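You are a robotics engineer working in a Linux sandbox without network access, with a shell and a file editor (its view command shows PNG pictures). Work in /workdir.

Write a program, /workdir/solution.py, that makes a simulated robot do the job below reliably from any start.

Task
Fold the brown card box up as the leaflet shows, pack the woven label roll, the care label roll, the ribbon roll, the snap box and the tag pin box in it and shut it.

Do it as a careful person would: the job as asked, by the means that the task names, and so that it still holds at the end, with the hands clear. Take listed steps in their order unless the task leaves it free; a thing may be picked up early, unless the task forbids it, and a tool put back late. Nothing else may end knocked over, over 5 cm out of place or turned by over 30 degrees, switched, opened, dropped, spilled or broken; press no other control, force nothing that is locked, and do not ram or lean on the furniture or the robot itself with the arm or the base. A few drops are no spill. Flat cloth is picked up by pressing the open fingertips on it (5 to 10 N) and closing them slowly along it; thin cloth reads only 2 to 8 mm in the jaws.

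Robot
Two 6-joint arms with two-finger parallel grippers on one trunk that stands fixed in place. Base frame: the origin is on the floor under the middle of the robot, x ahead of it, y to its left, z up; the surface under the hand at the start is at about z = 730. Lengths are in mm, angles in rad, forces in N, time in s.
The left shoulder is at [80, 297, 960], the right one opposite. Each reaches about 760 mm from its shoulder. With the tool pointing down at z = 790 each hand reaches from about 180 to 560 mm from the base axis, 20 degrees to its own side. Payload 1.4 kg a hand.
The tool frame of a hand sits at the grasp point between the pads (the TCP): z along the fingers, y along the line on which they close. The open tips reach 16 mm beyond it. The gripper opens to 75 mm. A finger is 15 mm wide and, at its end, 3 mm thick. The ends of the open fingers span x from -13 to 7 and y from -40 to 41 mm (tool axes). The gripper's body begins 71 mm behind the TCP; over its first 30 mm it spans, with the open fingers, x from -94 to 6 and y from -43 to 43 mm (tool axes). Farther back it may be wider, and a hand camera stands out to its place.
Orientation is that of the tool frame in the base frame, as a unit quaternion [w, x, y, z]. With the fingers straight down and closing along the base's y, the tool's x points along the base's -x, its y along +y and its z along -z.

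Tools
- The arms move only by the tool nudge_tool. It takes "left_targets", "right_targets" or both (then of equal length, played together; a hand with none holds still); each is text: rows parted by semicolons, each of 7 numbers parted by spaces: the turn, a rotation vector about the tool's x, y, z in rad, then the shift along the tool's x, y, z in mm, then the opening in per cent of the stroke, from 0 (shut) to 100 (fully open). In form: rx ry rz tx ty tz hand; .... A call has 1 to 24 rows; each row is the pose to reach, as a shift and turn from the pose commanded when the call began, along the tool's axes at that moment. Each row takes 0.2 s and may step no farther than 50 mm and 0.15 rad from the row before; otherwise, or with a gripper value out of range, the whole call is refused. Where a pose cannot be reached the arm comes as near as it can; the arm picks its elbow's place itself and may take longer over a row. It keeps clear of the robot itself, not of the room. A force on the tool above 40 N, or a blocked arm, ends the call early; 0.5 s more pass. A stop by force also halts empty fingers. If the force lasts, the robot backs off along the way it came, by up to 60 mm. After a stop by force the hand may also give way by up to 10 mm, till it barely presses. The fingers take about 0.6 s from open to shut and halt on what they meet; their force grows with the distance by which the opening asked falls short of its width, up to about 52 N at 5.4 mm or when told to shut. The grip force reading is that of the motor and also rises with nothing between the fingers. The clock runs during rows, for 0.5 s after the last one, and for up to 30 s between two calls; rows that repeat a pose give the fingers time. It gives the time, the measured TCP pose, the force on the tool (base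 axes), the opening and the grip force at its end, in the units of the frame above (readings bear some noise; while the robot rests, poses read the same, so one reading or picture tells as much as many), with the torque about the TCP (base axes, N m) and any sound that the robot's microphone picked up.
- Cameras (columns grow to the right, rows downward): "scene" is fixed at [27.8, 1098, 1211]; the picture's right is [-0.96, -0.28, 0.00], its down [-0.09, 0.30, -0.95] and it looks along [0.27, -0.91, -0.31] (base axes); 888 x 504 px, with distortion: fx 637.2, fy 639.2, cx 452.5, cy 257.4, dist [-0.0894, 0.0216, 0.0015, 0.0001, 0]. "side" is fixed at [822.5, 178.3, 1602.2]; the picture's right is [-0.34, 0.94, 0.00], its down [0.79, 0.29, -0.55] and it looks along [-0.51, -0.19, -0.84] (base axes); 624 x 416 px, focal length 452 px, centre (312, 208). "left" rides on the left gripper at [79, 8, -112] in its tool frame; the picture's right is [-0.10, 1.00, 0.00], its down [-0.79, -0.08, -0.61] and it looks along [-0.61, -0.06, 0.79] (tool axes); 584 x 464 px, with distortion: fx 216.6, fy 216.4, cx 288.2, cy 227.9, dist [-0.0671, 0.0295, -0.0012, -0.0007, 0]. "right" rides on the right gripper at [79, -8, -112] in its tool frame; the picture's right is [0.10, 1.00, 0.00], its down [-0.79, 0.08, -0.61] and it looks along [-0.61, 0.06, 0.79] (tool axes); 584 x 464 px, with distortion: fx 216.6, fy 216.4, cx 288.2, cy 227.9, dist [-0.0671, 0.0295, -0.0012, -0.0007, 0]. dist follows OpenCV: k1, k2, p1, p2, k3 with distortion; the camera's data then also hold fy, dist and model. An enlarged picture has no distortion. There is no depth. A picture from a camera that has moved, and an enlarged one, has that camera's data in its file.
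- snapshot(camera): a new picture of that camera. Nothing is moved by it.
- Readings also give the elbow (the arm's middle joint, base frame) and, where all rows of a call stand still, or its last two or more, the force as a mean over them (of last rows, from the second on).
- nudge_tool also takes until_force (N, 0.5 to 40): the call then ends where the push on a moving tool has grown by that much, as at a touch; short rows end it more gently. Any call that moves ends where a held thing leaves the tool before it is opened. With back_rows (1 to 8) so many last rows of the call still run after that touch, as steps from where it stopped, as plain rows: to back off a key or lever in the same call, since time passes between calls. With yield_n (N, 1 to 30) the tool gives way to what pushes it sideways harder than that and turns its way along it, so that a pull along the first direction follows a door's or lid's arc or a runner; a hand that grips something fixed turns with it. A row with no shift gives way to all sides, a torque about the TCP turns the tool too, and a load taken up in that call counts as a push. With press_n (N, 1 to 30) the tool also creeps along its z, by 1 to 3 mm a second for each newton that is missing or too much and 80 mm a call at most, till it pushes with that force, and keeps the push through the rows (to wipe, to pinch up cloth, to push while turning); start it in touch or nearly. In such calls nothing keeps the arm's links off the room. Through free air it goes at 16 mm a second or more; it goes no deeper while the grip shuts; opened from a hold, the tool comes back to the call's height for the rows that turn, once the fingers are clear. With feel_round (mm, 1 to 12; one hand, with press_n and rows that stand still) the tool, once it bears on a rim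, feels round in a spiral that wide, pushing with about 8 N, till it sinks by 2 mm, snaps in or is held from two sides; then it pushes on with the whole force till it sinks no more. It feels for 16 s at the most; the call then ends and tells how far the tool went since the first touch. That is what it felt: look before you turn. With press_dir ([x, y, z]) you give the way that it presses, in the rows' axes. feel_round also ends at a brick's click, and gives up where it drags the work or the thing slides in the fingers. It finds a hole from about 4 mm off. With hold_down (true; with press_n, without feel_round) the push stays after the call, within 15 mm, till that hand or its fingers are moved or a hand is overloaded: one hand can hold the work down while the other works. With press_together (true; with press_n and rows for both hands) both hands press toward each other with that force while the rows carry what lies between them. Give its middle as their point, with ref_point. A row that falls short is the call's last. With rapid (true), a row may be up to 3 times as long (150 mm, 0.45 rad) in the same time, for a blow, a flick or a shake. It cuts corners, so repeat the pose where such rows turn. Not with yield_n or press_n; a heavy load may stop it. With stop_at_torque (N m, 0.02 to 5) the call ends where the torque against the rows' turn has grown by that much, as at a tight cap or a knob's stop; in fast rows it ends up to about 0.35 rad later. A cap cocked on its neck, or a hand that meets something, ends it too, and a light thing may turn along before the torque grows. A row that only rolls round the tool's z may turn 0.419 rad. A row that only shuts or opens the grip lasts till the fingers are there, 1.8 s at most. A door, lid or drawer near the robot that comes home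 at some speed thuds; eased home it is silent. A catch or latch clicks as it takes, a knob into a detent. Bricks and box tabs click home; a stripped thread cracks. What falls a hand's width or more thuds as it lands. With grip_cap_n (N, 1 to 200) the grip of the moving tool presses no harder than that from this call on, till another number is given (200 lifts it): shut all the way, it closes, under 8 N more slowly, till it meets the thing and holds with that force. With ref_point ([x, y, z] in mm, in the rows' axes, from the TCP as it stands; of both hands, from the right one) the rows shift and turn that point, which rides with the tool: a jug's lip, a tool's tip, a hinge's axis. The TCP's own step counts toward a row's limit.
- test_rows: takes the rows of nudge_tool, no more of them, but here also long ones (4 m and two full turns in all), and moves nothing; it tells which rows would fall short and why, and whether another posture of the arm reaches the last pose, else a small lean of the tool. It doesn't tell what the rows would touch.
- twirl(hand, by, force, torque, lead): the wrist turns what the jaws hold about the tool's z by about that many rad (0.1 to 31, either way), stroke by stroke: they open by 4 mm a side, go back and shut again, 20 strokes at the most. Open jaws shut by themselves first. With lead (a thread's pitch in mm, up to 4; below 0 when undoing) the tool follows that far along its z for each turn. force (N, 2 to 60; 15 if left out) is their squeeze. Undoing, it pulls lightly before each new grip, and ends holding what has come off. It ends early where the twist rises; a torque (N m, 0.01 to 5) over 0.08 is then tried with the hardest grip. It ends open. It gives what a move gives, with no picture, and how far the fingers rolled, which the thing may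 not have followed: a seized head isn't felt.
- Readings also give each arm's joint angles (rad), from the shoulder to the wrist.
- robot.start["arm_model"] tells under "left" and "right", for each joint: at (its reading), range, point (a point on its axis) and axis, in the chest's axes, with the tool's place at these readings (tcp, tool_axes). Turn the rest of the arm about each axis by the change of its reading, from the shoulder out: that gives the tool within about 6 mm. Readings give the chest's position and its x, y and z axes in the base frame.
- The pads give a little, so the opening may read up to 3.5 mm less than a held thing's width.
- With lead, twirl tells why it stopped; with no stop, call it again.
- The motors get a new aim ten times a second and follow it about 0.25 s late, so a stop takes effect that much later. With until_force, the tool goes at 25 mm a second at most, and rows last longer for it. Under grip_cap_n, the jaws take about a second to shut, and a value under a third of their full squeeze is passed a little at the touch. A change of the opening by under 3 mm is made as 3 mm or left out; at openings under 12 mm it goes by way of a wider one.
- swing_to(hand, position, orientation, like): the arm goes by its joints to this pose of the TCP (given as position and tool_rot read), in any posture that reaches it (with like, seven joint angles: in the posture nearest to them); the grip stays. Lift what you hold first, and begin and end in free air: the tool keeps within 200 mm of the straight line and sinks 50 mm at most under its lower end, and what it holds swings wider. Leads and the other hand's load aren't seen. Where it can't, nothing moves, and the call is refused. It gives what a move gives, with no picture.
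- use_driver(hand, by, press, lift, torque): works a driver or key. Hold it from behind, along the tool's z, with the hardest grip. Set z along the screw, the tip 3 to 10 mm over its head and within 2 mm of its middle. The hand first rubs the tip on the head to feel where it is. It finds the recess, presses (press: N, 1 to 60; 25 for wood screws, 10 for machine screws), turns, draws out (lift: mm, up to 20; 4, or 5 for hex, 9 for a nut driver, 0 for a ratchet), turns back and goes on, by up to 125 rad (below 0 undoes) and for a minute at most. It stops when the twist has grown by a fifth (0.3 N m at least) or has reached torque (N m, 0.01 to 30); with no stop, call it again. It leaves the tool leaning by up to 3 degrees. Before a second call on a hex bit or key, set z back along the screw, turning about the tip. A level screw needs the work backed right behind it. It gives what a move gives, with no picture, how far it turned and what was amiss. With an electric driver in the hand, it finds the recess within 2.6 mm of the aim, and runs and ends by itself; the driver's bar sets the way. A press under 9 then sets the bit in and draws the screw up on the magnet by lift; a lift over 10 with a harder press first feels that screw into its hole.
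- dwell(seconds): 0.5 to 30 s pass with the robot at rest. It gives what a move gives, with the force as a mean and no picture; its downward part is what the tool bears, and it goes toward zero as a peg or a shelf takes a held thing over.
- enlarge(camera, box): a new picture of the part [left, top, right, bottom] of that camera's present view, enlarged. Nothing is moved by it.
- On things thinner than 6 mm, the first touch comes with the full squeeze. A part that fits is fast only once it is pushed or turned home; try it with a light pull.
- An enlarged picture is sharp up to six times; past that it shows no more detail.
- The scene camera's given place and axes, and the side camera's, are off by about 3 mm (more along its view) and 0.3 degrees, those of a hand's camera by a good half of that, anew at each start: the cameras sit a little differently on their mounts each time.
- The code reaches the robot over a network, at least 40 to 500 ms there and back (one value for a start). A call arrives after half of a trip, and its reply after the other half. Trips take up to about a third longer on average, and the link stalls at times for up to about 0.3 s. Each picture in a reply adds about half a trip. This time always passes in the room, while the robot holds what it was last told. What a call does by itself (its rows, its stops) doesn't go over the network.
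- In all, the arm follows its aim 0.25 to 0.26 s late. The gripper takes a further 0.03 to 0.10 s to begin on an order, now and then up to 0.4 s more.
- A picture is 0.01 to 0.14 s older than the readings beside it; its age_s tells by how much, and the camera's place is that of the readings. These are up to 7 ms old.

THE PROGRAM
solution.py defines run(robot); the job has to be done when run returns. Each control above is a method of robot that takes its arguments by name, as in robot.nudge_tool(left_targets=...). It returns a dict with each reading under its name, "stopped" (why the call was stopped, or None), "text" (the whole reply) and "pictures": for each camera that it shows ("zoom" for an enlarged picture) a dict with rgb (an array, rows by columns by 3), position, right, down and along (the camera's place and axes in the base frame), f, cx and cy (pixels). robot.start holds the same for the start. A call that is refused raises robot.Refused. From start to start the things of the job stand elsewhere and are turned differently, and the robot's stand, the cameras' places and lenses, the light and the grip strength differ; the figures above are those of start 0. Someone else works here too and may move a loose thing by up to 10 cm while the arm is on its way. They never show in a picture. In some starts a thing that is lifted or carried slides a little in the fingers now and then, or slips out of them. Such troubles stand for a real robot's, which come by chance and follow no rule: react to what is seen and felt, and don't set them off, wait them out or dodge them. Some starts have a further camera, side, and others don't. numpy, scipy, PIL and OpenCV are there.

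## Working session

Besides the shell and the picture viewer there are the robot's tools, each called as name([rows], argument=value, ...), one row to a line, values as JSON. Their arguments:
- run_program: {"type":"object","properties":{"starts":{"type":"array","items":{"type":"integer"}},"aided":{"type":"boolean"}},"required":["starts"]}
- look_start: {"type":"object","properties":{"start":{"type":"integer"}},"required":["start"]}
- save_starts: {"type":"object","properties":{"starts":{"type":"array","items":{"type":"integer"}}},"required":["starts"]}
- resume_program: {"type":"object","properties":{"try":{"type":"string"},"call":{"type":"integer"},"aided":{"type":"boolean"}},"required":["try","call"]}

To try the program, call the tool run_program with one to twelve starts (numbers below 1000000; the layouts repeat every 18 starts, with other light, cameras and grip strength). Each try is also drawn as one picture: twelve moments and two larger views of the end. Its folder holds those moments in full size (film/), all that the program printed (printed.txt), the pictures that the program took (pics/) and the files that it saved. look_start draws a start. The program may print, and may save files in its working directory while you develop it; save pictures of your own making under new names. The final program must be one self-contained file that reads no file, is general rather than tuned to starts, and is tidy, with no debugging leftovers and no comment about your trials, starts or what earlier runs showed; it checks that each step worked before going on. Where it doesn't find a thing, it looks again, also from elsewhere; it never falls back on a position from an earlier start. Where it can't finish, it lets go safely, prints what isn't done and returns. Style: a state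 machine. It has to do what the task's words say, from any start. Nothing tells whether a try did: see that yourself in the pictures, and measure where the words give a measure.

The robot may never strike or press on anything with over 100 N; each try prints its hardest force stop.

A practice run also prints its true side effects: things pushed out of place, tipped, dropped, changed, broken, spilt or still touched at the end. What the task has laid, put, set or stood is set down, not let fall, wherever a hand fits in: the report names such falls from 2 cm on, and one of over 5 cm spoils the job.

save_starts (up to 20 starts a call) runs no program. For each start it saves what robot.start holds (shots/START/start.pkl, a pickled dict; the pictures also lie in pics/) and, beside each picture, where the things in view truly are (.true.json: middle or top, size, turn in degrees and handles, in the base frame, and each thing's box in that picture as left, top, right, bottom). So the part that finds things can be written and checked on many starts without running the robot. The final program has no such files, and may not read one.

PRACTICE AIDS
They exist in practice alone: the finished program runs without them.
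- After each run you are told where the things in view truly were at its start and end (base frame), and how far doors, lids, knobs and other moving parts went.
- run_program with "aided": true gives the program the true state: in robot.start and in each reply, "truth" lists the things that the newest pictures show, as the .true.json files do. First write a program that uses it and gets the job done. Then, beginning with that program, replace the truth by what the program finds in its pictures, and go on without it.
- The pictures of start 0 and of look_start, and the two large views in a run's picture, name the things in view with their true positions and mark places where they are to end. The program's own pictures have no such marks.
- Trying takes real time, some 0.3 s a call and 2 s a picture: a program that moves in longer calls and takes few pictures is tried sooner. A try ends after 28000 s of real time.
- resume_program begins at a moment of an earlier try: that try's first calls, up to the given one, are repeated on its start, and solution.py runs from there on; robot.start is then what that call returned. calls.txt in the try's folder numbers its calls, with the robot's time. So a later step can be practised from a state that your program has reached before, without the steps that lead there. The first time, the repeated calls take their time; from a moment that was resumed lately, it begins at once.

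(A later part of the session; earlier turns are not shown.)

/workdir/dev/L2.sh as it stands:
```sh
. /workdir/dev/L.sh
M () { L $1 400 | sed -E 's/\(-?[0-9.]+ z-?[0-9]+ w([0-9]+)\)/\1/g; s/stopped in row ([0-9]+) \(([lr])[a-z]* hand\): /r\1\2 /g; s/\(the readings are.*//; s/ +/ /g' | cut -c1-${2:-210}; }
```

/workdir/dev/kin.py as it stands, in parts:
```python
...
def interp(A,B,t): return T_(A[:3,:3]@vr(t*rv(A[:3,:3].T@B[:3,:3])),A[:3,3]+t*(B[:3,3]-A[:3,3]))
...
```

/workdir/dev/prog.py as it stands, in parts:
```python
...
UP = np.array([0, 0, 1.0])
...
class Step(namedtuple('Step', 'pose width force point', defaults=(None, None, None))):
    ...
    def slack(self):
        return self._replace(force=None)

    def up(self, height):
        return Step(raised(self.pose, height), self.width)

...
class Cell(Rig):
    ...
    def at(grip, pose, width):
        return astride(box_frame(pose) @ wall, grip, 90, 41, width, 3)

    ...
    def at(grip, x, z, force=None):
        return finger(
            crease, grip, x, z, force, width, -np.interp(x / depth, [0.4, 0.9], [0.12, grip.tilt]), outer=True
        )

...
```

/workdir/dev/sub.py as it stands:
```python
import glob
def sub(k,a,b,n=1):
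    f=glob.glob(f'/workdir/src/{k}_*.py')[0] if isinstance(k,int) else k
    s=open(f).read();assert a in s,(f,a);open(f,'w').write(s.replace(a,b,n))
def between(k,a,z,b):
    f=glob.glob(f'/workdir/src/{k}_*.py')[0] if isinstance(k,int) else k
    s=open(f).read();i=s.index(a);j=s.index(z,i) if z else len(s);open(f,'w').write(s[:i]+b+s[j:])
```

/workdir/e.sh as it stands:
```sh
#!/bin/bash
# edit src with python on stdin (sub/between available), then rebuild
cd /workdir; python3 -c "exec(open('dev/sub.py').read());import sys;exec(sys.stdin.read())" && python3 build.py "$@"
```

```bash
cd /workdir && cat src/4_*.py; cat dev/tail.py; cat dev/L.sh
```

```text
"§ Moving the soft arms"
class Step(namedtuple('Step','pose width force point',defaults=(None,None,None))):
    """A tool pose with the jaws' opening, and the force that the hand is to put on a point."""
    def wrench(self):
        if self.force is None: return np.zeros(6)
        point=tip_of(self.pose) if self.point is None else self.point
        return np.r_[self.force,np.cross((point-self.pose[:3,3])/1000,self.force)]
    def adding(self,force): return self._replace(force=force+(0 if self.force is None else self.force))
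    def slack(self): return self._replace(force=None)
    def up(self,height): return Step(raised(self.pose,height),self.width)
    def back(self,distance): return Step(backed(self.pose,distance),self.width)
Row=namedtuple('Row','q wrench width')
"# An arm whose command is much farther ahead of it than this counts as blocked."
MOST_LEAD=132
def rows_text(origin,poses,widths):
    rows=[]
    for T,width in zip(poses,widths):
        D=inverse(origin)@T;percent=np.clip(100*width/OPEN,0,100)
        rows.append(' '.join(f'{v:.5f}' for v in(*to_rotvec(D[:3,:3]),*D[:3,3],percent)))
    return '; '.join(rows)
def split_long_rows(last,targets):
    """Cut each hand's (pose, width) targets into rows that are short enough, keeping the hands in step."""
    rows={hand:[] for hand in targets};last=dict(last)
    for together in zip(*targets.values()):
        spans=np.array([apart(last[hand],T) for hand,(T,_) in zip(targets,together)])
        n=int((spans/[49,0.147]).max())+1
        for hand,(T,width) in zip(targets,together):
            rows[hand]+=[(between(last[hand],T,(i+1)/n),width) for i in range(n)];last[hand]=T
    return rows
class Rig:
    """Both arms. It keeps account of what was commanded, as all motion is relative to that."""
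    def __init__(self,robot):
        self.robot=robot;self.reply=robot.start;self.belief=Belief(robot.start)
        self.commanded={hand:read_pose(self.reply,hand) for hand in HANDS}
        self.wanted={hand:Row(self.joints(hand),np.zeros(6),OPEN) for hand in HANDS}
        self.heading={hand:np.zeros(6) for hand in HANDS}
        self.adrift=set();self.clicks=0
    def call(self,name,**arguments):
        try: reply=getattr(self.robot,name)(**arguments)
        except self.robot.Refused as refusal: raise Trouble(f'{name} was refused: {refusal}') from refusal
        if 'left_position' in reply: self.reply=reply
        self.clicks+=sum(line.count('click') for line in re.findall('heard:.*',reply['text']))
        return reply
    def snapshot(self,camera):
        return self.belief.picture(camera,self.call('snapshot',camera=camera)['pictures'][camera])
    def joints(self,hand):
        fine=solve_arm(hand,read_pose(self.reply,hand));coarse=np.delete(self.reply[hand+'_joint angles'],2)
        return fine if fine is not None and np.abs(fine-coarse).max()<0.004 else coarse
    def opening(self,hand): return self.reply[hand+'_gripper_width']
    def pose(self,hand): return self.belief.true_pose(hand,self.joints(hand))
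    def aim(self,hand): return self.belief.true_pose(hand,self.wanted[hand].q)
    def reached(self,hand,step):
        """Where the step's point of contact has really got to."""
        return apply(self.pose(hand)@inverse(step.pose),tip_of(step.pose) if step.point is None else step.point)
    def command_for(self,hand,row):
        """The pose to command so that the arm, with its friction, bears the row's load at the row's angles."""
        torques=load_torques(hand,row.q,row.wrench);give=torques/STIFFNESS
        friction=(FRICTION+LOAD_FRICTION*np.abs(torques-weight_torques(hand,row.q)))*self.heading[hand]+BIAS
        lead=apart(forward(hand,row.q+friction+give),forward(hand,row.q))[0]
        q=row.q+friction+give/max(1,lead/MOST_LEAD,np.abs(give).max()/0.45)
        return forward(hand,np.clip(q,JOINT_LOW+0.002,JOINT_HIGH-0.002))
    def take_stock(self):
        """After a stop both hands are commanded to where they are."""
        self.adrift=set(HANDS)
        for hand in HANDS:
            self.commanded[hand]=read_pose(self.reply,hand);self.heading[hand]=np.zeros(6)
            self.wanted[hand]=Row(self.joints(hand),np.zeros(6),self.wanted[hand].width)
    def send(self,targets,carrying=False,**options):
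        """Play (pose, width) targets. Card that slips from the jaws is no trouble; a carried item is."""
        rows=split_long_rows(self.commanded,targets)
        while left:=len(next(iter(rows.values()))):
            n=-(-left//-(-left//24))
            texts={hand+'_targets':rows_text(self.commanded[hand],*zip(*rows[hand][:n])) for hand in rows}
            reply=self.call('nudge_tool',**texts,**options)
            if reply['stopped'] and(carrying or 'left the tool' not in reply['text']):
                self.take_stock();raise Trouble(f"stopped: {reply['stopped']}")
            if reply['stopped']:
                n=int(re.search(r'in row (\d+)',reply['text'])[1])-1
                rest={hand:rows.get(hand,[(self.commanded[hand],self.wanted[hand].width)]*left)[n:] for hand in HANDS}
                self.commanded={hand:read_pose(reply,hand) for hand in HANDS};self.adrift=set(HANDS)
                rows=split_long_rows(self.commanded,rest);continue
            self.commanded.update({hand:rows[hand][n-1][0] for hand in rows})
            self.check_reach(reply,rows);rows={hand:rows[hand][n:] for hand in rows}
    def check_reach(self,reply,hands):
        misses=[float(mm) for mm in re.findall(r'short by ([\d.]+) mm',reply['text'])]
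        if misses: self.adrift|=set(hands)
        if misses and max(misses)>14:
            for hand in hands:
                self.wanted[hand]=self.wanted[hand]._replace(q=self.joints(hand))
                self.commanded[hand]=self.command_for(hand,self.wanted[hand])
            raise Trouble('a pose was out of reach')
    def realign(self):
        """Give hands whose commanded pose is in doubt an absolute one. They must be in free air."""
        for hand in sorted(self.adrift):
            q=self.wanted[hand].q;T=forward(hand,q);turn=np.roll(Rotation.from_matrix(T[:3,:3]).as_quat(),1)
            self.adrift.discard(hand)
            self.call('swing_to',hand=hand,position=T[:3,3].tolist(),orientation=turn.tolist(),like=np.insert(q,2,0).tolist())
            self.commanded[hand]=T;self.heading[hand]=np.zeros(6)
    def play(self,paths,hold=0,**options):
        """Play each hand's rows together, and keep the last for hold more rows."""
        n=max(len(path) for path in paths.values())+hold;targets={hand:[] for hand in paths}
        for hand,path in paths.items():
            for row in path+path[-1:]*(n-len(path)):
                self.heading[hand]=np.clip(self.heading[hand]+(row.q-self.wanted[hand].q)/0.003,-1,1)
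                self.wanted[hand]=row
                targets[hand].append((self.command_for(hand,row),row.width))
        self.send(targets,**options)
    def line(self,hand,steps,speed=80,turn=0.6):
        """Rows that go straight from step to step."""
        rows=[];start=self.aim(hand);_,load,width=self.wanted[hand]
        for step in steps:
            width=width if step.width is None else step.width;change=step.wrench()-load;distance,angle=apart(start,step.pose)
            n=int(max(5*distance/speed,5*angle/turn,np.linalg.norm(change)/7)-1e-4)+1
            for t in np.arange(1,n+1)/n:
                q=self.belief.motor_angles(hand,between(start,step.pose,t))
                if joint_margin(q)<0: raise Trouble(f'the {hand} hand cannot reach {step.pose[:3,3].round()}')
                rows.append(Row(q,load+t*change,width))
            start,load=step.pose,load+change
        return rows
    def move(self,hand,steps,speed=80,turn=0.6,hold=0,**options):
        self.play({hand:self.line(hand,steps,speed,turn)},hold,**options)
    def move_both(self,steps,speed=80,hold=0,**options):
        self.play({hand:self.line(hand,steps[hand],speed) for hand in steps},hold,**options)
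    def stay(self,hand,rows,**options): self.play({hand:[self.wanted[hand]]*rows},**options)
exec(open('/workdir/dev/hooks.py').read())
import pickle,functools,traceback
TRUE={'front wall':'front','wall top':'top','inner wall':'inner','back wall':'back','right lid wing':'right wing','left lid wing':'left wing','lid flap':'flap'}
AB=lambda n:''.join(w[0] for w in n.split()) if ' ' in n else n
OFFS=[];TRUTH={};COUNT=[0];SHARES=[]
class Stop(BaseException): pass
_call=Rig.call
def call(s,name,**a):
    COUNT[0]+=1;r=_call(s,name,**a)
    if 'blocked' in str(r.get('stopped')):
        h='left' if 'left' in r['stopped'] else 'right';note('BLOCK',(100*(solve_arm(h,s.command_for(h,s.wanted[h]))-s.joints(h))).round(),(100*(s.wanted[h].q-s.joints(h))).round())
    if name=='nudge_tool':
        for h in HANDS:
            if h+'_targets' in a and np.abs(s.wanted[h].wrench).max()>8:
                v=np.array(a[h+'_targets'].split(';')[-1].split(),float);T=s.commanded[h]@twist_frame(v);q=solve_arm(h,T)
                if q is not None: OFFS.append(np.r_[COUNT[0],'blocked' in str(r.get('stopped')) and h in r['stopped'],q-s.joints(h),apart(T,read_pose(r,h)),r[h+'_contact_force'],s.wanted[h].wrench[:3]])
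    if r.get('stopped'): note('STOP@%d'%COUNT[0],str(r['stopped'])[:40])
    if 'heard' in r['text']: note('@%d'%COUNT[0],*re.findall('heard:.*',r['text']))
    if 'short by' in r['text']: note('SHORT@%d'%COUNT[0],max(map(float,re.findall(r'short by ([\d.]+) mm',r['text'])),default=0))
    if name=='snapshot':
        for t in r.get('truth') or[]:
            n=t['name']
            if n=='brown card box': TRUTH['box']=(COUNT[0],np.r_[t['centre'][:2],np.radians(t['yaw'])])
            elif 'now' in t and n.startswith('brown'): TRUTH[TRUE.get(n[15:],n[15:])]=(COUNT[0],t['now'])
            elif n in ITEMS: TRUTH[n]=(COUNT[0],np.r_[t['centre'],t['yaw'],t['tilt']])
    return r
Rig.call=call
def fresh(): return{k:v for k,(n,v) in TRUTH.items() if n>=COUNT[0]-1}
_picture=Belief.picture
def picture(s,camera,shot):
    p=_picture(s,camera,shot);p.shot=shot;return p
Belief.picture=picture
around(Belief,'align',lambda r,b,p:note(p.camera[0]+'%.2f'%SHARES[-1]))
around(Belief,'fit',lambda r,*a:SHARES.append(r))
def boxerr(b):
    t=fresh().get('box')
    return None if t is None else np.r_[b.part('box')[:2]-t[:2],np.degrees(wrap(b.part('box')[2]-t[2]))]
def dump(kind,s,pictures,**k):
    b=s.belief;shots=[(p.camera,{**p.shot,'rgb':cv2.imencode('.png',np.ascontiguousarray(p.shot['rgb']))[1]}) for p in pictures]
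    return dict(kind=kind,mean=b.mean.copy(),cov=b.cov.copy(),mount=b.mount,shots=shots,truth=fresh(),places=s.places(),**k)
_settle=Cell.settle_on;INSIDE=[0]
def settle_on(s,pictures,*a,**k):
    if INSIDE[0]: return _settle(s,pictures,*a,**k)
    d=dump('look',s,pictures);SHARES.clear();r=_settle(s,pictures,*a,**k);e=boxerr(s.belief)
    if not r or len(SHARES)>1 or e is not None and np.abs(e).max()>6: note('LOOK@%d'%COUNT[0],r,tuple(SHARES),e);pickle.dump(d,open('l%04d.pkl'%COUNT[0],'wb'))
    return r
Cell.settle_on=settle_on
_measure=Cell.measure;SHOWN={}
def measure(s,pictures,creases):
    b=s.belief;d=dump('measure',s,pictures,creases=creases);pickle.dump(d,open('m%04d.pkl'%COUNT[0],'wb'));t=fresh();SHARES.clear()
    if 'truth' in OPT:
        for k in CREASES:
            if k in t: b.expect(k,t[k],1.5)
    INSIDE[0]=1
    try: r=_measure(s,pictures,creases)
    finally: INSIDE[0]=0
    flush();e=boxerr(b);A=b.angles()
    note('  @%d'%COUNT[0],'' if r else 'FAIL','%.2f'%SHARES[-1],'%.0f,%.0f,%.0f'%(*b.part('box')[:2],np.degrees(b.part('box')[2])),'' if e is None or np.abs(e).max()<5 else e)
    for k in CREASES:
        if k in creases or k in t and abs(t[k]-A[k])>5 or abs(t.get(k,A[k])-SHOWN.get(k,0))>4: note(AB(k)+'=%.0f'%A[k]+('/%.0f'%t[k] if k in t else ''));SHOWN[k]=t.get(k,A[k])
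    return r
Cell.measure=measure
_spot=spot_items
def spot_items(cell,p,names,middle,half):
    r=_spot(cell,p,names,middle,half);t=fresh();bad=False
    for n in names:
        if n in r and n in t:
            e=r[n][1][:2,3]-t[n][:2];dy=0 if ITEMS[n].is_round else np.degrees(wrap(2*(yaw_of(r[n][1])-np.radians(t[n][3]))))/2
            if np.abs(e).max()>8 or abs(dy)>7: note('ITEM@%d'%COUNT[0],AB(n),r[n][0],e,dy)
        elif n not in r and half[0]<200: note('MISS@%d'%COUNT[0],AB(n))
    pickle.dump(dump('items',cell,[p],names=names,middle=middle,half=half),open('i%04d.pkl'%COUNT[0],'wb'))
    return r
Cell.note=(lambda f:lambda s,n,p:(f(s,n,p),n in s.packed and np.abs(s.packed[n][:2,3]-SHOWN.get(n,999)).max()>3 and(note(AB(n),s.packed[n][:2,3].round()),SHOWN.update({n:s.packed[n][:2,3]}))))(Cell.note)
KEYS='commanded heading adrift near_edge far_bound right_bound left_bound items packed variety'.split()
def save(j,name):
    c=j.cell;d={k:getattr(c,k) for k in KEYS};r={k:v for k,v in c.reply.items() if k.startswith(HANDS) or k=='t'}
    d.update(clicks=c.clicks,wanted={h:tuple(w) for h,w in c.wanted.items()},hold=c.hold and tuple(c.hold),reply=r,mean=c.belief.mean,cov=c.belief.cov,mount=c.belief.mount,tries=dict(j.tries),prised=j.prised,in_doubt=j.in_doubt,stage=j.stage,state=name,count=COUNT[0])
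    pickle.dump(d,open('s%04d.pkl'%COUNT[0],'wb'))
def state(name):
    f=getattr(Job,name)
    @functools.wraps(f)
    def g(j):
        flush();save(j,name);note('[%d]'%COUNT[0])
        if name==OPT.get('until') or COUNT[0]>int(OPT.get('calls',1500)): raise Stop
        try: return f(j)
        finally: flush()
    setattr(Job,name,g)
for _n in'survey clear sides ears front cover back pack shut check'.split(): state(_n)
if 'extra' in OPT: exec(open('/workdir/dev/'+OPT['extra']).read())
def run(robot):
    d=pickle.load(open(OPT['resume'],'rb')) if 'resume' in OPT else None
    if d:
        class Proxy:
            start=pickle.load(open('/workdir/shots/0/start.pkl','rb'))
            def __getattr__(s,k): return getattr(robot,k)
        j=Job(Proxy());c=j.cell;b=c.belief
        for k in KEYS+['reply']: setattr(c,k,d[k])
        c.wanted={h:Row(*w) for h,w in d['wanted'].items()};c.hold=d['hold'] and Hold(*d['hold']);b.mean,b.cov,b.mount=d['mean'],d['cov'],d['mount']
        j.tries=Counter(d['tries']);j.prised=d['prised'];j.in_doubt=d['in_doubt'];j.stage=d.get('stage');c.clicks=d.get('clicks',0);j.state=getattr(j,d['state']);COUNT[0]=d['count'];SHOWN.update(b.angles())
    else: j=Job(robot)
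    try: j.run();flush();print('DONE',COUNT[0],j.cell.reply.get('t'))
    except GiveUp as e: flush();j.abandon(e)
    except Stop: flush();print('stopped at',COUNT[0])
    except Exception: flush();print(''.join(traceback.format_exc().splitlines(True)[-10:]))
    np.save('offs.npy',np.array(OFFS));print(' '*2500)
_prise=prise;_pl=Rig.play;INP=[0]
def prise(cell,name):
    INP[0]=1
    try: return _prise(cell,name)
    finally: INP[0]=0
def play_(s,paths,*a,**k):
    _pl(s,paths,*a,**k)
    if INP[0]:
        for h in paths:
            if s.wanted[h].wrench[2]<-5: note('(%.1f z%.0f w%.0f)'%(np.degrees(s.pose(h)[2,1]-s.aim(h)[2,1])*np.sign(s.aim(h)[:3,1]@(s.aim(h)[:3,3]-s.belief.box()@[0,0,0,1]@np.eye(4)[:,:3])),tip_of(s.pose(h))[2]-tip_of(s.aim(h))[2],s.opening(h)))
Rig.play=play_
if 'trace' in OPT:
    WATCH=OPT['trace'].split(',');_play=Rig.play
    def play(s,paths,*a,**k):
        n=int(OPT.get('split',999));m=max(map(len,paths.values()))
        if m>n and any(s.aim(h)[2,3]<TABLE+60 and s.belief.true_pose(h,paths[h][-1].q)[2,3]<TABLE+60 for h in paths):
            play(s,{h:p[:n] for h,p in paths.items()},**k);return play(s,{h:p[n:] or p[-1:] for h,p in paths.items()},*a,**k)
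        _play(s,paths,*a,**k);low=[h for h in paths if s.pose(h)[2,3]<TABLE+int(OPT.get('low',85))]
        if not low or COUNT[0]<int(OPT.get('from',0)): return
        flush();Bi=inverse(s.belief.box());n=COUNT[0];s.call('snapshot',camera=OPT.get('cam',low[0]));t=fresh()
        f=lambda v:','.join('%.0f'%x for x in v)
        print('   %d'%n,*['%s=%.0f'%(w,v) for w in WATCH for k,v in t.items() if AB(k)==w],*['| %s %s want %s w%.0f g%.0f F%s m%s'%(h[0],f(apply(Bi,tip_of(s.pose(h)))),f(apply(Bi,tip_of(s.aim(h)))),s.opening(h),s.reply[h+'_grip_force'],f(Bi[:3,:3]@s.wanted[h].wrench[:3]),f(Bi[:3,:3]@s.reply[h+'_contact_force'])) for h in low[:int(OPT.get('hands',1))]])
    Rig.play=play

if 'run_x' in globals(): run=run_x
around(None,'find_table_edge',lambda r,*a:note('edge',r))
L () 
{ 
    sed -E "s/'//g; s/ +/ /g; s/\[ /[/g; s/\.([] ])/\1/g; s/ z -?[0-9.]+ -?[0-9.]+\]/]/g; s/ \(\[[^)]*\)//g; s/LOOK@[0-9]+ True \([0-9.]+\) \[[^]]*\]//g; s/ @[0-9]+ (1.0[0-9]|0.9[0-9]) / /; s/\[[-0-9.]+ [-0-9.]+ [-0-9.]+\]//" $1/printed.txt | awk '/^\[[0-9]+\] ?$/{p=$0;next}{if(NF)printf "%s%s",(/^>|^hold|^[a-z]+:|^Not|^stop|^DONE/?"\n":" "),p $0;p=""}' | cut -c1-${2:-200}
}
```

```bash
cd /workdir && ls runs | tail -8; cut -c1-200 runs/106_start3/printed.txt | head -40; . dev/L2.sh; M runs/105_start3 260 | grep -i ear | head -20
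```

```text
104_start9
105_start1
105_start10
105_start3
105_start5
105_start8
105_start9
106_start3
[198]
> fold_ear right front ear 158 L s1 (R,0.4,27.3) R s25 ([399 -103 749 z -0.1 0.2],2.65) gap41
   203 rs=75 rfe=-0 | l 138,-92,9 want 146,-93,9 w0 g0 F-2,-1,0 m4,0,2
   205 rs=87 rfe=18 | l 110,-105,9 want 125,-109,10 w0 g0 F-2,-0,1 m2,-1,0
   207 rs=92 rfe=28 | l 90,-108,15 want 103,-115,14 w0 g0 F-2,1,2 m3,0,1
   209 rs=92 rfe=49 | l 71,-102,20 want 80,-109,19 w0 g0 F-1,1,2 m2,-2,1
   211 rs=92 rfe=70 | l 59,-89,24 want 63,-97,21 w0 g0 F-1,2,2 m3,-3,2
   213 rs=92 rfe=94 | l 53,-72,24 want 53,-79,21 w0 g0 F-0,2,1 m4,-2,2
   215 rs=92 rfe=94 | l 52,-72,24 want 51,-64,20 w0 g0 F0,2,1 m2,-6,3
   217 rs=92 rfe=94 | l 59,-65,24 want 57,-41,17 w0 g0 F2,3,-2 m1,-11,6
STOP@219 stopped in row 4 (right hand): the force
ears: stopped: stopped in row 4 (right hand): the force on the tool passed its limit at 40 N (the readings are from after the stop); the commanded pose is now the measured one
> withdraw
   220 rs=92 rfe=90 | l 71,-60,26 want 72,-60,26 w0 g0 F0,0,0 m-0,-0,1
  @229  0.94 359,34,195  rs=89 rfe=55/53 rbe=96/96
[229]
stopped at 229
                                                                                                                                                                                                        
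> search = ()
[139]> fold_ear left back ear 161 R s25 (R,0.4,22.2) L s25 gap32 376,48,188 ls=76/76 lfe=-12/-12 lbe=83/82
[154]> fold_ear left back ear 161 R s25 (R,0.8,12.3) L s20 gap31 376,49,188 ls=74/73 lfe=-11/-12 lbe=89/88
[169]> fold_ear right back ear 161 R s25 (R,0,26.5) L s25 gap57 376,49,188 rs=81 rfe=-39 rbe=96/96
[184]> fold_ear left front ear 158 L s20 (R,0.8,16.1) R s25 gap40 377,49,188 ls=73/73 lfe=85/86 lbe=88/88
[198]> fold_ear right front ear 158 L s1 (R,0.4,27.3) R s25 gap41 @213 0.85 355,32,196 rs=90 ls=73/81 rfe=56 lfe=85/67 rbe=96/96
> fold_ear right front ear 158 L s25 (R,0.8,25.5) R s25 gap40 @240 0.86 346,27,197 rs=90 ls=74/81 rfe=57 lfe=85/68 rbe=96/96
> fold_ear right front ear 158 L s25 (R,0.8,26.2) R s25 gap35 STOP@260 r7r the force
ears: stopped: r7r the force on the tool passed its limit at 40 N 
> fold_ear right front ear 158 L s25 (R,0.8,26.5) R s25 gap50 @296 0.85 343,25,198 rs=90 ls=74/81 rfe=57 lfe=85/68 rbe=96/96
[366]> roll_front L s11 (0,0,1,0) R s18 gap25 STOP@374 r2l the held t @381 heard: click, click
[684]> search = ()
```

```bash
cd /workdir && . dev/L2.sh; for r in runs/09[0-9]_* runs/10[0-9]_*; do M $r 300 2>/dev/null | grep -E "fold_ear (left|right) front" | sed -E "s/^.*fold_ear/$(basename $r)/; s/ front ear 158//; s/gap[0-9]+//; s/@[0-9]+ //" | cut -c1-130; done | tail -60; M runs/105_start3 260 | grep -E "front|set_panel" | tail -8
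```

```text
103_start11 left R s-5 (R,0,21.2) L s25  368,-47,-12 ls=81 lfe=87/88 lbe=93/92
103_start11 right R s22 (R,0.4,14.1) L s25  FAIL 0.38 370,-47,-12 rs=34/69 rfe=70/84 rbe=21/88 @223 FAIL 0.48 369,-45,-12 rs=110/6
103_start12 left L s25 (R,0.4,11.6) R s25  375,43,-174 ls=72/72 lfe=93/95 lbe=88/88
103_start12 right L s25 (R,0.4,20.6) R s25  351,34,-166 rs=85 rfe=60/58 lfe=93/75 rbe=93/94
103_start12 right L s24 (R,0,13.1) R s25  366,42,-172 rs=80 rfe=97/88 lfe=93/75 rbe=93/94
103_start4 left L s19 (R,0.4,11.6) R s25  STOPr2l the force 
103_start4 left L s22 (R,0,15.8) R s25  374,48,188 ls=74/74 lfe=90/90 lbe=95/94
103_start4 right L s-1 (R,0.8,19.3) R s25  354,33,196 rs=90 rfe=56/54 rbe=93/94
103_start4 right L s25 (R,0,18) R s25  368,43,188 rs=87 rfe=87/87 rbe=95/94
105_start1 left L s19 (R,0.4,11.6) R s25  376,43,186 ls=73/72 lfe=95/96 lbe=88/88
105_start1 right L s2 (R,0.8,17.4) R s25  SHORT3 SHORT@300 10 375,45,186 rs=89 rfe=55/54 rbe=96/96
105_start1 right L s25 (R,0,15.2) R s25  375,43,186 rs=86 rfe=92/92 rbe=97/96
105_start10 left L s16 (R,0.8,15.2) R s25  373,52,189 ls=69/68 lfe=86/87 lbe=90/90
105_start10 right L s11 (R,0.4,24.9) R s25  371,52,189 rs=77 rfe=89/88 rbe=94/94
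105_start3 left L s20 (R,0.8,16.1) R s25  377,49,188 ls=73/73 lfe=85/86 lbe=88/88
105_start3 right L s1 (R,0.4,27.3) R s25  0.85 355,32,196 rs=90 ls=73/81 rfe=56 lfe=85/67 rbe=96/96
105_start3 right L s25 (R,0.8,25.5) R s25  0.86 346,27,197 rs=90 ls=74/81 rfe=57 lfe=85/68 rbe=96/96
105_start3 right L s25 (R,0.8,26.2) R s25  STOPr7r the force
105_start3 right L s25 (R,0.8,26.5) R s25  0.85 343,25,198 rs=90 ls=74/81 rfe=57 lfe=85/68 rbe=96/96
105_start5 left L s25 (R,0.8,16) R s25  365,50,190 ls=68/67 lfe=88/89 lbe=89/89
105_start5 right L s-1 (R,0,24.9) R s25  364,49,190 rs=83 rfe=91/92 rbe=96/95
105_start8 left L s19 (R,0.4,11.6) R s25  377,46,186 ls=75/74 lfe=88/89 lbe=85/84
105_start8 right L s24 (R,0.4,20.5) R s25  0.88 355,31,195 rs=90 rfe=56/54 lfe=87/71 rbe=95/96
105_start8 right L s25 (R,0,18.1) R s25  0.89 368,44,188 rs=84 ls=71 rfe=89/90 lfe=87/71 rbe=96/96
105_start9 left L s25 (R,0.4,19) R s25  376,45,183 ls=75/75 lfe=84/86 lbe=89/89
105_start9 right L s3 (R,0.4,23.5) R s25  374,45,183 rs=84 rfe=90/91 lfe=85/68 rbe=95/95
106_start3 right L s1 (R,0.4,27.3) R s25  203 rs=75 rfe=-0 | l 138,-92,9 want 146,-93,9 w0 g0 F-2,-1,0 m4,0,2 205 rs=87 rfe=18 | l
> fold_ear right front ear 158 L s25 (R,0.8,26.2) R s25 gap35 STOP@260 r7r the force
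> fold_ear right front ear 158 L s25 (R,0.8,26.5) R s25 gap50 @296 0.85 343,25,198 rs=90 ls=74/81 rfe=57 lfe=85/68 rbe=96/96
[296]> set_panel left side 95 L s25 (0,0.25,-1,0) 343,20,197 ls=85/85 lfe=85/68
> lift_front False L s17 (0,0,1,0) R s25 gap45
> lift_front True L s18 (0,0,1,0) R s22 gap35 @343 0.85 367,12,188 rs=90/70 ls=80/78 lfe=85/86 front=45/45 top=1/5 inner=6/1
[343]> roll_front L s-7 (-15,0,1,0) R s18 gap33 @366 0.85 368,9,188 rs=89/88 front=52/56 top=44/41 inner=11/9
[366]> roll_front L s11 (0,0,1,0) R s18 gap25 STOP@374 r2l the held t @381 heard: click, click
> seat_front R s25 (0,-0.2,-1) 370,11,188 ls=91 rfe=90/90 front=87/89 top=88/89 inner=91/90
```

```bash
cd /workdir && python3 build.py dev resume=/workdir/runs/105_start8/$(ls runs/105_start8 | grep -E '^s0' | awk '{print}' | head -30 | tr '\n' ' ' >/dev/stderr; echo x) >/dev/null; . dev/L2.sh; M runs/105_start8 120 | grep -E "right front ear"
```

```text
[247]> fold_ear right front ear 158 L s24 (R,0.4,20.5) R s25 gap45 @261 0.88 355,31,195 rs=90 rfe=56/54 lfe=87/71 rbe=95
> fold_ear right front ear 158 L s25 (R,0,18.1) R s25 gap138 @287 0.89 368,44,188 rs=84 ls=71 rfe=89/90 lfe=87/71 rbe=96s0000.pkl s0037.pkl s0053.pkl s0069.pkl s0085.pkl s0111.pkl s0132.pkl s0145.pkl s0171.pkl s0188.pkl s0203.pkl s0217.pkl s0232.pkl s0247.pkl s0261.pkl s0287.pkl s0297.pkl s0307.pkl s0342.pkl s0371.pkl s0399.pkl s0418.pkl s0446.pkl s0463.pkl s0478.pkl s0506.pkl s0521.pkl s0532.pkl s0560.pkl s0576.pkl 
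```

```bash
cd /workdir && python3 build.py dev resume=/workdir/runs/105_start8/s0247.pkl calls=248 trace=rs,rfe,ls,lfe low=110 cam=side hands=1 split=3
```

```text
3409 lines; long: [1087, 1215, 2692, 2991]
```

resume_program(try="105_start8", call=247, aided=true)

```text
start 8: the program ran to its end; ended at 544 s after 37 calls; force stops 0; side effects: none; picture: runs/107_start8/film.png
truly, at the start (base frame, mm): brown card box middle [393.0, 201.0, 731.0], turned 152.0 degrees; woven label roll middle [548.0, -100.0, 739.0], turned -9.0 degrees; brown card box inside top [392.0, 200.0, 733.0], turned 152.0 degrees; care label roll middle [549.0, 33.0, 740.0], turned 64.0 degrees; ribbon roll middle [640.0, 119.0, 738.0], turned -74.0 degrees; snap box middle [622.0, 363.0, 740.0], turned -149.0 degrees; tag pin box middle [557.0, 140.0, 740.0], turned 65.0 degrees; brown card box right front ear middle [330.0, 337.0, 731.0], turned to -0.0 degrees (shut 90.0, open 0.0); brown card box front wall middle [434.0, 280.0, 731.0], turned to -0.0 degrees (shut 90.0, open 0.0); brown card box wall top middle [446.0, 303.0, 731.0], turned to -0.0 degrees (shut 90.0, open 0.0); brown card box inner wall middle [458.0, 326.0, 731.0], turned to 0.0 degrees (shut 90.0, open 0.0); brown card box right side middle [287.0, 256.0, 731.0], turned to 0.0 degrees (shut 90.0, open 0.0); brown card box lid flap middle [276.0, -23.0, 731.0], turned to 0.0 degrees (shut 90.0, open 0.0); small square tray middle [320.0, 510.0, 741.0], turned -90.0 degrees; brown card box right back ear middle [246.0, 177.0, 731.0], turned to 0.0 degrees (shut 90.0, open 0.0); brown card box left front ear middle [541.0, 227.0, 731.0], turned to -0.0 degrees (shut 90.0, open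 0.0)
truly, at the end (base frame, mm): brown card box middle [355.0, 33.0, 732.0], turned -166.0 degrees; woven label roll middle [528.0, -296.0, 739.0], turned -9.0 degrees; brown card box inside top [355.0, 31.0, 733.0], turned -166.0 degrees; care label roll middle [587.0, -224.0, 740.0], turned 34.0 degrees; ribbon roll middle [640.0, 119.0, 738.0], turned -74.0 degrees; snap box middle [622.0, 363.0, 740.0], turned -149.0 degrees; tag pin box middle [606.0, 278.0, 740.0], turned 90.0 degrees; brown card box left front ear middle [409.0, 121.0, 759.0], turned to 70.6 degrees (shut 90.0, open 0.0); brown card box right back ear middle [300.0, -44.0, 754.0], turned to 95.8 degrees (shut 90.0, open 0.0); brown card box back wall middle [376.0, -54.0, 732.0], turned to -0.1 degrees (shut 90.0, open 0.0); brown card box left back ear middle [444.0, -10.0, 759.0], turned to 89.3 degrees (shut 90.0, open 0.0); brown card box wall top middle [326.0, 144.0, 732.0], turned to 0.6 degrees (shut 90.0, open 0.0); brown card box inner wall middle [320.0, 169.0, 732.0], turned to 0.1 degrees (shut 90.0, open 0.0); brown card box lid middle [397.0, -135.0, 731.0], turned to 0.1 degrees (shut 90.0, open 0.0); brown card box front wall middle [333.0, 119.0, 732.0], turned to 0.0 degrees (shut 90.0, open 0.0); brown card box right front ear middle [264.0, 92.0, 754.0], turned to 54.9 degrees (shut 90.0, open 0.0)
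truly, parts that move: brown card box right front ear turns from 90 (shut) to 0 (open) degrees: -0 at the start, -34.2 to 94.1 on the way, 54.9 at the end; brown card box front wall turns from 90 (shut) to 0 (open) degrees: -0 at the start, -0.1 to 3 on the way, 0 at the end; brown card box wall top turns from 90 (shut) to 0 (open) degrees: -0 at the start, -0.1 to 0.6 on the way, 0.6 at the end; brown card box inner wall turns from 90 (shut) to 0 (open) degrees: 0 at the start, 0 to 0.3 on the way, 0.1 at the end; brown card box right side turns from 90 (shut) to 0 (open) degrees: 0 at the start, 0 to 151.1 on the way, 92.2 at the end; brown card box lid flap turns from 90 (shut) to 0 (open) degrees: 0 at the start, 0 to 0.5 on the way, 0.5 at the end; brown card box right back ear turns from 90 (shut) to 0 (open) degrees: 0 at the start, -34.6 to 171.8 on the way, 95.8 at the end; brown card box left front ear turns from 90 (shut) to 0 (open) degrees: -0 at the start, -27.7 to 160.1 on the way, 70.6 at the end
```

```bash
cd /workdir && cut -c1-150 runs/107_start8/printed.txt | head -30; ls runs/107_start8/pics | tail -22 | tr '\n' ' '
```

```text
[247]
> fold_ear right front ear 158 L s24 (R,0.4,20.5) R s25 ([395 -105 749 z -0.1 0.2],2.65) gap45
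   248 rs=83 rfe=-20 | l 151,-97,69 want 148,-95,69 w0 g0 F0,0,0 m-2,-1,-1
   250 rs=83 rfe=-20 | l 146,-93,70 want 148,-95,69 w0 g0 F0,0,0 m-3,0,-1
   253 rs=83 rfe=-20 | l 149,-94,8 want 148,-95,9 w0 g0 F0,0,0 m-1,-0,2
   255 rs=88 rfe=11 | l 111,-104,8 want 127,-107,10 w0 g0 F-2,-0,0 m3,-0,1
   257 rs=92 rfe=24 | l 90,-108,14 want 104,-114,14 w0 g0 F-2,1,1 m3,0,1
   259 rs=92 rfe=36 | l 79,-106,19 want 88,-112,17 w0 g0 F-2,1,2 m3,-2,1
   261 rs=92 rfe=61 | l 62,-94,22 want 68,-102,19 w0 g0 F-1,2,2 m3,-2,1
   263 rs=92 rfe=92 | l 53,-71,22 want 53,-81,20 w0 g0 F-0,2,1 m3,-2,2
   265 rs=92 rfe=94 | l 52,-70,23 want 50,-64,18 w0 g0 F0,2,1 m2,-6,3
   267 rs=92 rfe=94 | l 51,-69,22 want 54,-48,16 w0 g0 F1,3,-1 m-1,-9,5
   269 rs=92 rfe=94 | l 68,-57,22 want 63,-31,15 w0 g0 F2,2,-2 m2,-8,4
   271 rs=92 rfe=94 | l 79,-50,23 want 74,-22,14 w0 g0 F2,2,-2 m1,-10,4
   273 rs=92 rfe=94 | l 78,-49,21 want 74,-22,14 w0 g0 F2,4,-4 m-0,-12,6
   275 rs=92 rfe=94 | l 78,-49,21 want 74,-22,14 w0 g0 F2,4,-4 m0,-12,5
   277 rfe=55 | l 63,-100,82 want 67,-101,79 w0 g0 F0,0,0 m1,-0,-1
   279 rfe=55 lfe=71 | r -2,153,66 want 0,150,67 w0 g5 F0,0,0 m1,-1,-1
  @284  0.87 355,31,194  rs=90 rfe=57/55 lfe=87/71 rbe=96/96
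[284]
stopped at 284
                                                                                                                                                      
309_side.json 309_side.png 311_side.json 311_side.png 314_side.json 314_side.png 316_side.json 316_side.png 318_side.json 318_side.png 320_side.json 320_side.png 322_side.json 322_side.png 324_side.json 324_side.png 326_side.json 326_side.png 329_left.json 329_left.png 330_right.json 330_right.png 
```

```bash
cd /workdir && ./e.sh dev resume=/workdir/runs/105_start8/s0247.pkl calls=248 trace=rs,rfe,ls,lfe low=50 cam=side hands=1 split=3 <<'EOF'
sub(6,"lift=np.interp(angle,[-5,25,70,120],[0,1,1,0])*UP","lift=np.interp(angle,[45,100,115,150],[0,1,1,0])*UP")
sub(6,"tip=tip-gap*normal+5*lift","tip=tip-gap*normal+14*lift")
sub(6,"return[start,at(choice,70).slack(),at(choice,final,2.5),start.up(60)]","return[start,at(choice,70).slack(),at(choice,115).slack(),at(choice,final,2.5),start.up(60)]")
sub(6,"lifting it so that it clears the floor.","lifting it where it crosses the floor's edge.")
EOF
```

```text
3409 lines; long: [1087, 1215, 2076, 2692, 2991]
```

resume_program(try="105_start8", call=247, aided=true)

```text
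start 8: the program ran to its end; ended at 543 s after 35 calls; force stops 0; side effects: none; picture: runs/108_start8/film.png
truly, at the start (base frame, mm): brown card box middle [393.0, 201.0, 731.0], turned 152.0 degrees; woven label roll middle [548.0, -100.0, 739.0], turned -9.0 degrees; brown card box inside top [392.0, 200.0, 733.0], turned 152.0 degrees; care label roll middle [549.0, 33.0, 740.0], turned 64.0 degrees; ribbon roll middle [640.0, 119.0, 738.0], turned -74.0 degrees; snap box middle [622.0, 363.0, 740.0], turned -149.0 degrees; tag pin box middle [557.0, 140.0, 740.0], turned 65.0 degrees; brown card box right front ear middle [330.0, 337.0, 731.0], turned to -0.0 degrees (shut 90.0, open 0.0); brown card box front wall middle [434.0, 280.0, 731.0], turned to -0.0 degrees (shut 90.0, open 0.0); brown card box wall top middle [446.0, 303.0, 731.0], turned to -0.0 degrees (shut 90.0, open 0.0); brown card box inner wall middle [458.0, 326.0, 731.0], turned to 0.0 degrees (shut 90.0, open 0.0); brown card box right side middle [287.0, 256.0, 731.0], turned to 0.0 degrees (shut 90.0, open 0.0); brown card box lid flap middle [276.0, -23.0, 731.0], turned to 0.0 degrees (shut 90.0, open 0.0); small square tray middle [320.0, 510.0, 741.0], turned -90.0 degrees; brown card box right back ear middle [246.0, 177.0, 731.0], turned to 0.0 degrees (shut 90.0, open 0.0); brown card box left front ear middle [541.0, 227.0, 731.0], turned to -0.0 degrees (shut 90.0, open 0.0)
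truly, at the end (base frame, mm): brown card box middle [376.0, 47.0, 732.0], turned -174.0 degrees; woven label roll middle [528.0, -296.0, 739.0], turned -9.0 degrees; brown card box inside top [376.0, 46.0, 733.0], turned -174.0 degrees; care label roll middle [587.0, -224.0, 740.0], turned 34.0 degrees; ribbon roll middle [640.0, 119.0, 738.0], turned -74.0 degrees; snap box middle [622.0, 363.0, 740.0], turned -149.0 degrees; tag pin box middle [606.0, 278.0, 740.0], turned 90.0 degrees; brown card box left front ear middle [446.0, 119.0, 763.0], turned to 88.9 degrees (shut 90.0, open 0.0); brown card box wall top middle [364.0, 162.0, 732.0], turned to 0.6 degrees (shut 90.0, open 0.0); brown card box right front ear middle [298.0, 101.0, 758.0], turned to 93.9 degrees (shut 90.0, open 0.0); brown card box inner wall middle [362.0, 187.0, 732.0], turned to 0.1 degrees (shut 90.0, open 0.0); brown card box front wall middle [367.0, 136.0, 732.0], turned to -0.0 degrees (shut 90.0, open 0.0); brown card box right back ear middle [307.0, -21.0, 758.0], turned to 95.9 degrees (shut 90.0, open 0.0); brown card box lid middle [393.0, -125.0, 731.0], turned to 0.1 degrees (shut 90.0, open 0.0); brown card box back wall middle [385.0, -42.0, 732.0], turned to -0.1 degrees (shut 90.0, open 0.0); brown card box left back ear middle [462.0, -8.0, 761.0], turned to 89.4 degrees (shut 90.0, open 0.0)
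truly, parts that move: brown card box right front ear turns from 90 (shut) to 0 (open) degrees: -0 at the start, -19.8 to 164.2 on the way, 93.9 at the end; brown card box front wall turns from 90 (shut) to 0 (open) degrees: -0 at the start, -0.1 to -0 on the way, -0 at the end; brown card box wall top turns from 90 (shut) to 0 (open) degrees: -0 at the start, -0 to 0.6 on the way, 0.6 at the end; brown card box inner wall turns from 90 (shut) to 0 (open) degrees: 0 at the start, 0 to 0.1 on the way, 0.1 at the end; brown card box right side turns from 90 (shut) to 0 (open) degrees: 0 at the start, 0 to 92.2 on the way, 80.9 at the end; brown card box lid flap turns from 90 (shut) to 0 (open) degrees: 0 at the start, 0 to 0.2 on the way, 0.2 at the end; brown card box right back ear turns from 90 (shut) to 0 (open) degrees: 0 at the start, 0 to 95.9 on the way, 95.9 at the end; brown card box left front ear turns from 90 (shut) to 0 (open) degrees: -0 at the start, -0 to 89 on the way, 88.9 at the end
```

```bash
cd /workdir && cut -c1-150 runs/108_start8/printed.txt | head -30
```

```text
[247]
> fold_ear right front ear 158 L s18 (R,0.4,20.5) R s25 ([395 -105 749 z -0.1 0.2],2.65) gap45
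   251 rs=83 rfe=-20 | l 148,-94,8 want 148,-95,9 w0 g0 F0,0,0 m-1,-1,2
   253 rs=88 rfe=12 | l 111,-104,8 want 127,-107,9 w0 g0 F-2,-0,0 m3,1,2
   255 rs=92 rfe=27 | l 90,-109,9 want 104,-114,10 w0 g0 F-2,1,0 m3,0,3
   257 rs=92 rfe=41 | l 76,-107,12 want 88,-112,12 w0 g0 F-2,1,0 m3,-1,2
   259 rs=92 rfe=64 | l 59,-93,15 want 68,-102,17 w0 g0 F-1,2,0 m3,-2,1
   261 rs=86 rfe=91 | l 51,-71,26 want 53,-81,25 w0 g0 F-0,2,1 m3,-3,2
   263 rs=80 rfe=109 | l 53,-54,34 want 50,-64,30 w0 g0 F0,2,2 m4,-2,1
   265 rs=80 rfe=104 | l 52,-61,33 want 50,-64,30 w0 g0 F-0,0,1 m3,-2,1
   267 rs=83 rfe=127 | l 59,-44,25 want 56,-41,25 w0 g0 F0,-0,-0 m3,-3,1
   269 rs=83 rfe=154 | l 74,-34,16 want 68,-27,16 w0 g0 F1,-1,-1 m3,-3,0
   271 rs=82 rfe=164 | l 80,-32,13 want 74,-22,14 w0 g0 F1,-1,-1 m2,-2,2
   273 rs=82 rfe=161 | l 77,-29,14 want 74,-22,14 w0 g0 F0,-0,-1 m2,-4,2
   275 rs=82 rfe=161 | l 77,-29,14 want 74,-22,14 w0 g0 F0,-0,-1 m1,-3,2
  @282  1.00 376,46,186  rs=81 rfe=94/94 rbe=96/96
[282]
stopped at 282
                                                                                                                                                      
```

```bash
cd /workdir && . dev/L2.sh; for r in runs/10[3-5]_*; do M $r 300 2>/dev/null | grep -E "(prise|bend) flap" | sed -E "s/^(\[[0-9]+\])?> /$(basename $r) /; s/gap[0-9]+//; s/@[0-9]+ //" | cut -c1-150; done | tail -60
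```

```text
103_start11 prise flap L s25 (0,0,1,0) 75 74 61 59 55 75 54 52 48 = True
103_start11 bend flap 125 L s25 (-55,0,1,0.2) R s12  386,-89,5 flap=74/75
103_start12 prise flap R s25 (-25,0,-1,0) 75 75 60 59 58 75 59 58 54 = True
103_start12 bend flap 125 R s25 (55,-0.15,-1,0.2) L s17  381,90,-182 flap=39/41
103_start12 bend flap 125 R s24 (55,-0.15,-1,0.12) L s6  380,92,-182 flap=60/63
103_start4 prise flap R s25 (0,0,-1,0) 75 75 59 58 57 75 58 58 56 = True
103_start4 bend flap 125 R s25 (55,-0.15,-1,0.2) L s9  389,79,175 flap=58/55
105_start1 prise flap R s25 (0,0,-1,0) 75 75 58 58 56 74 55 53 49 = True
105_start1 bend flap 125 R s25 (55,-0.15,-1,0.2) L s25  383,88,178 flap=50/49
105_start10 prise flap R s25 (0,0,-1,0) 75 74 62 57 56 75 57 57 53 = True
105_start10 bend flap 125 R s25 (55,-0.15,-1,0.2) L s22  368,96,184 [-11.4 1.9 -0 ] flap=19/22
105_start10 prise flap R s25 (-25,0,-1,0) 75 74 63 50 36 = False 382,89,177 flap=19/22
105_start10 bend flap 125 R s25 (55,0,-1,0.12) L s10  379,92,178 flap=48/50
105_start10 bend flap 125 R s25 (25,0.15,-1,0.12) L s9  379,91,178 flap=59/59
105_start3 prise flap R s25 (0,0,-1,0) 74 74 58 58 56 75 55 55 50 SHORT0 = True
105_start3 bend flap 125 R s25 (55,-0.15,-1,0.2) L s25  379,99,180 flap=38/41
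105_start3 bend flap 125 R s20 (55,-0.15,-1,0.12) L s7  379,97,180 flap=61/62
105_start5 prise flap R s25 (0,0,-1,0) 75 75 58 58 56 75 57 56 54 = True
105_start5 bend flap 125 R s25 (55,0,-1,0.2) L s9  386,82,177 flap=46/49
105_start5 bend flap 125 R s25 (55,0.15,-1,0.12) L s9  386,80,177 flap=59/61
105_start8 prise flap R s25 (0,0,-1,0) 75 75 59 58 57 SHORT0 75 31 0 0 = True
105_start8 bend flap 125 R s25 (55,-0.15,-1,0.2) L s24  372,97,180 flap=9/6
105_start8 prise flap R s25 (-25,0,-1,0) 75 75 64 54 52 SHORT0 75 38 7 0 = True
105_start8 bend flap 125 R s25 (25,-0.15,-1,0.2) L s9  LOOKTrue (0.416,0.969) 
105_start8 prise flap R s25 (-55,0,-1,0) 75 74 57 52 49 75 53 49 46 = True
105_start8 bend flap 125 R s25 (55,-0.15,-1,0.2) L s25  374,91,179 flap=53/51
105_start9 prise flap R s25 (0,0,-1,0) 75 74 57 57 55 SHORT0 75 38 15 0 = True
105_start9 bend flap 125 R s25 (55,0,-1,0.2) L s8  LOOKTrue (0.616,1) 382,107,179 top=88/82 inner=91/97 flap=45/47
105_start9 bend flap 125 R s25 (0,0,-1,0.12) L s22  382,107,179 top=88/82 inner=91/97 flap=60/61
```

```bash
cd /workdir && ./e.sh dev calls=1100 <<'EOF'
sub(6,"Sweep an ear of a standing side inwards with shut fingers, lifting it where it crosses the floor's edge.","Sweep an ear of a standing side inwards with shut fingers, lifting it over the floor's edge.")
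EOF
```

```text
3409 lines; long: [1087, 1215, 2692, 2991]
```

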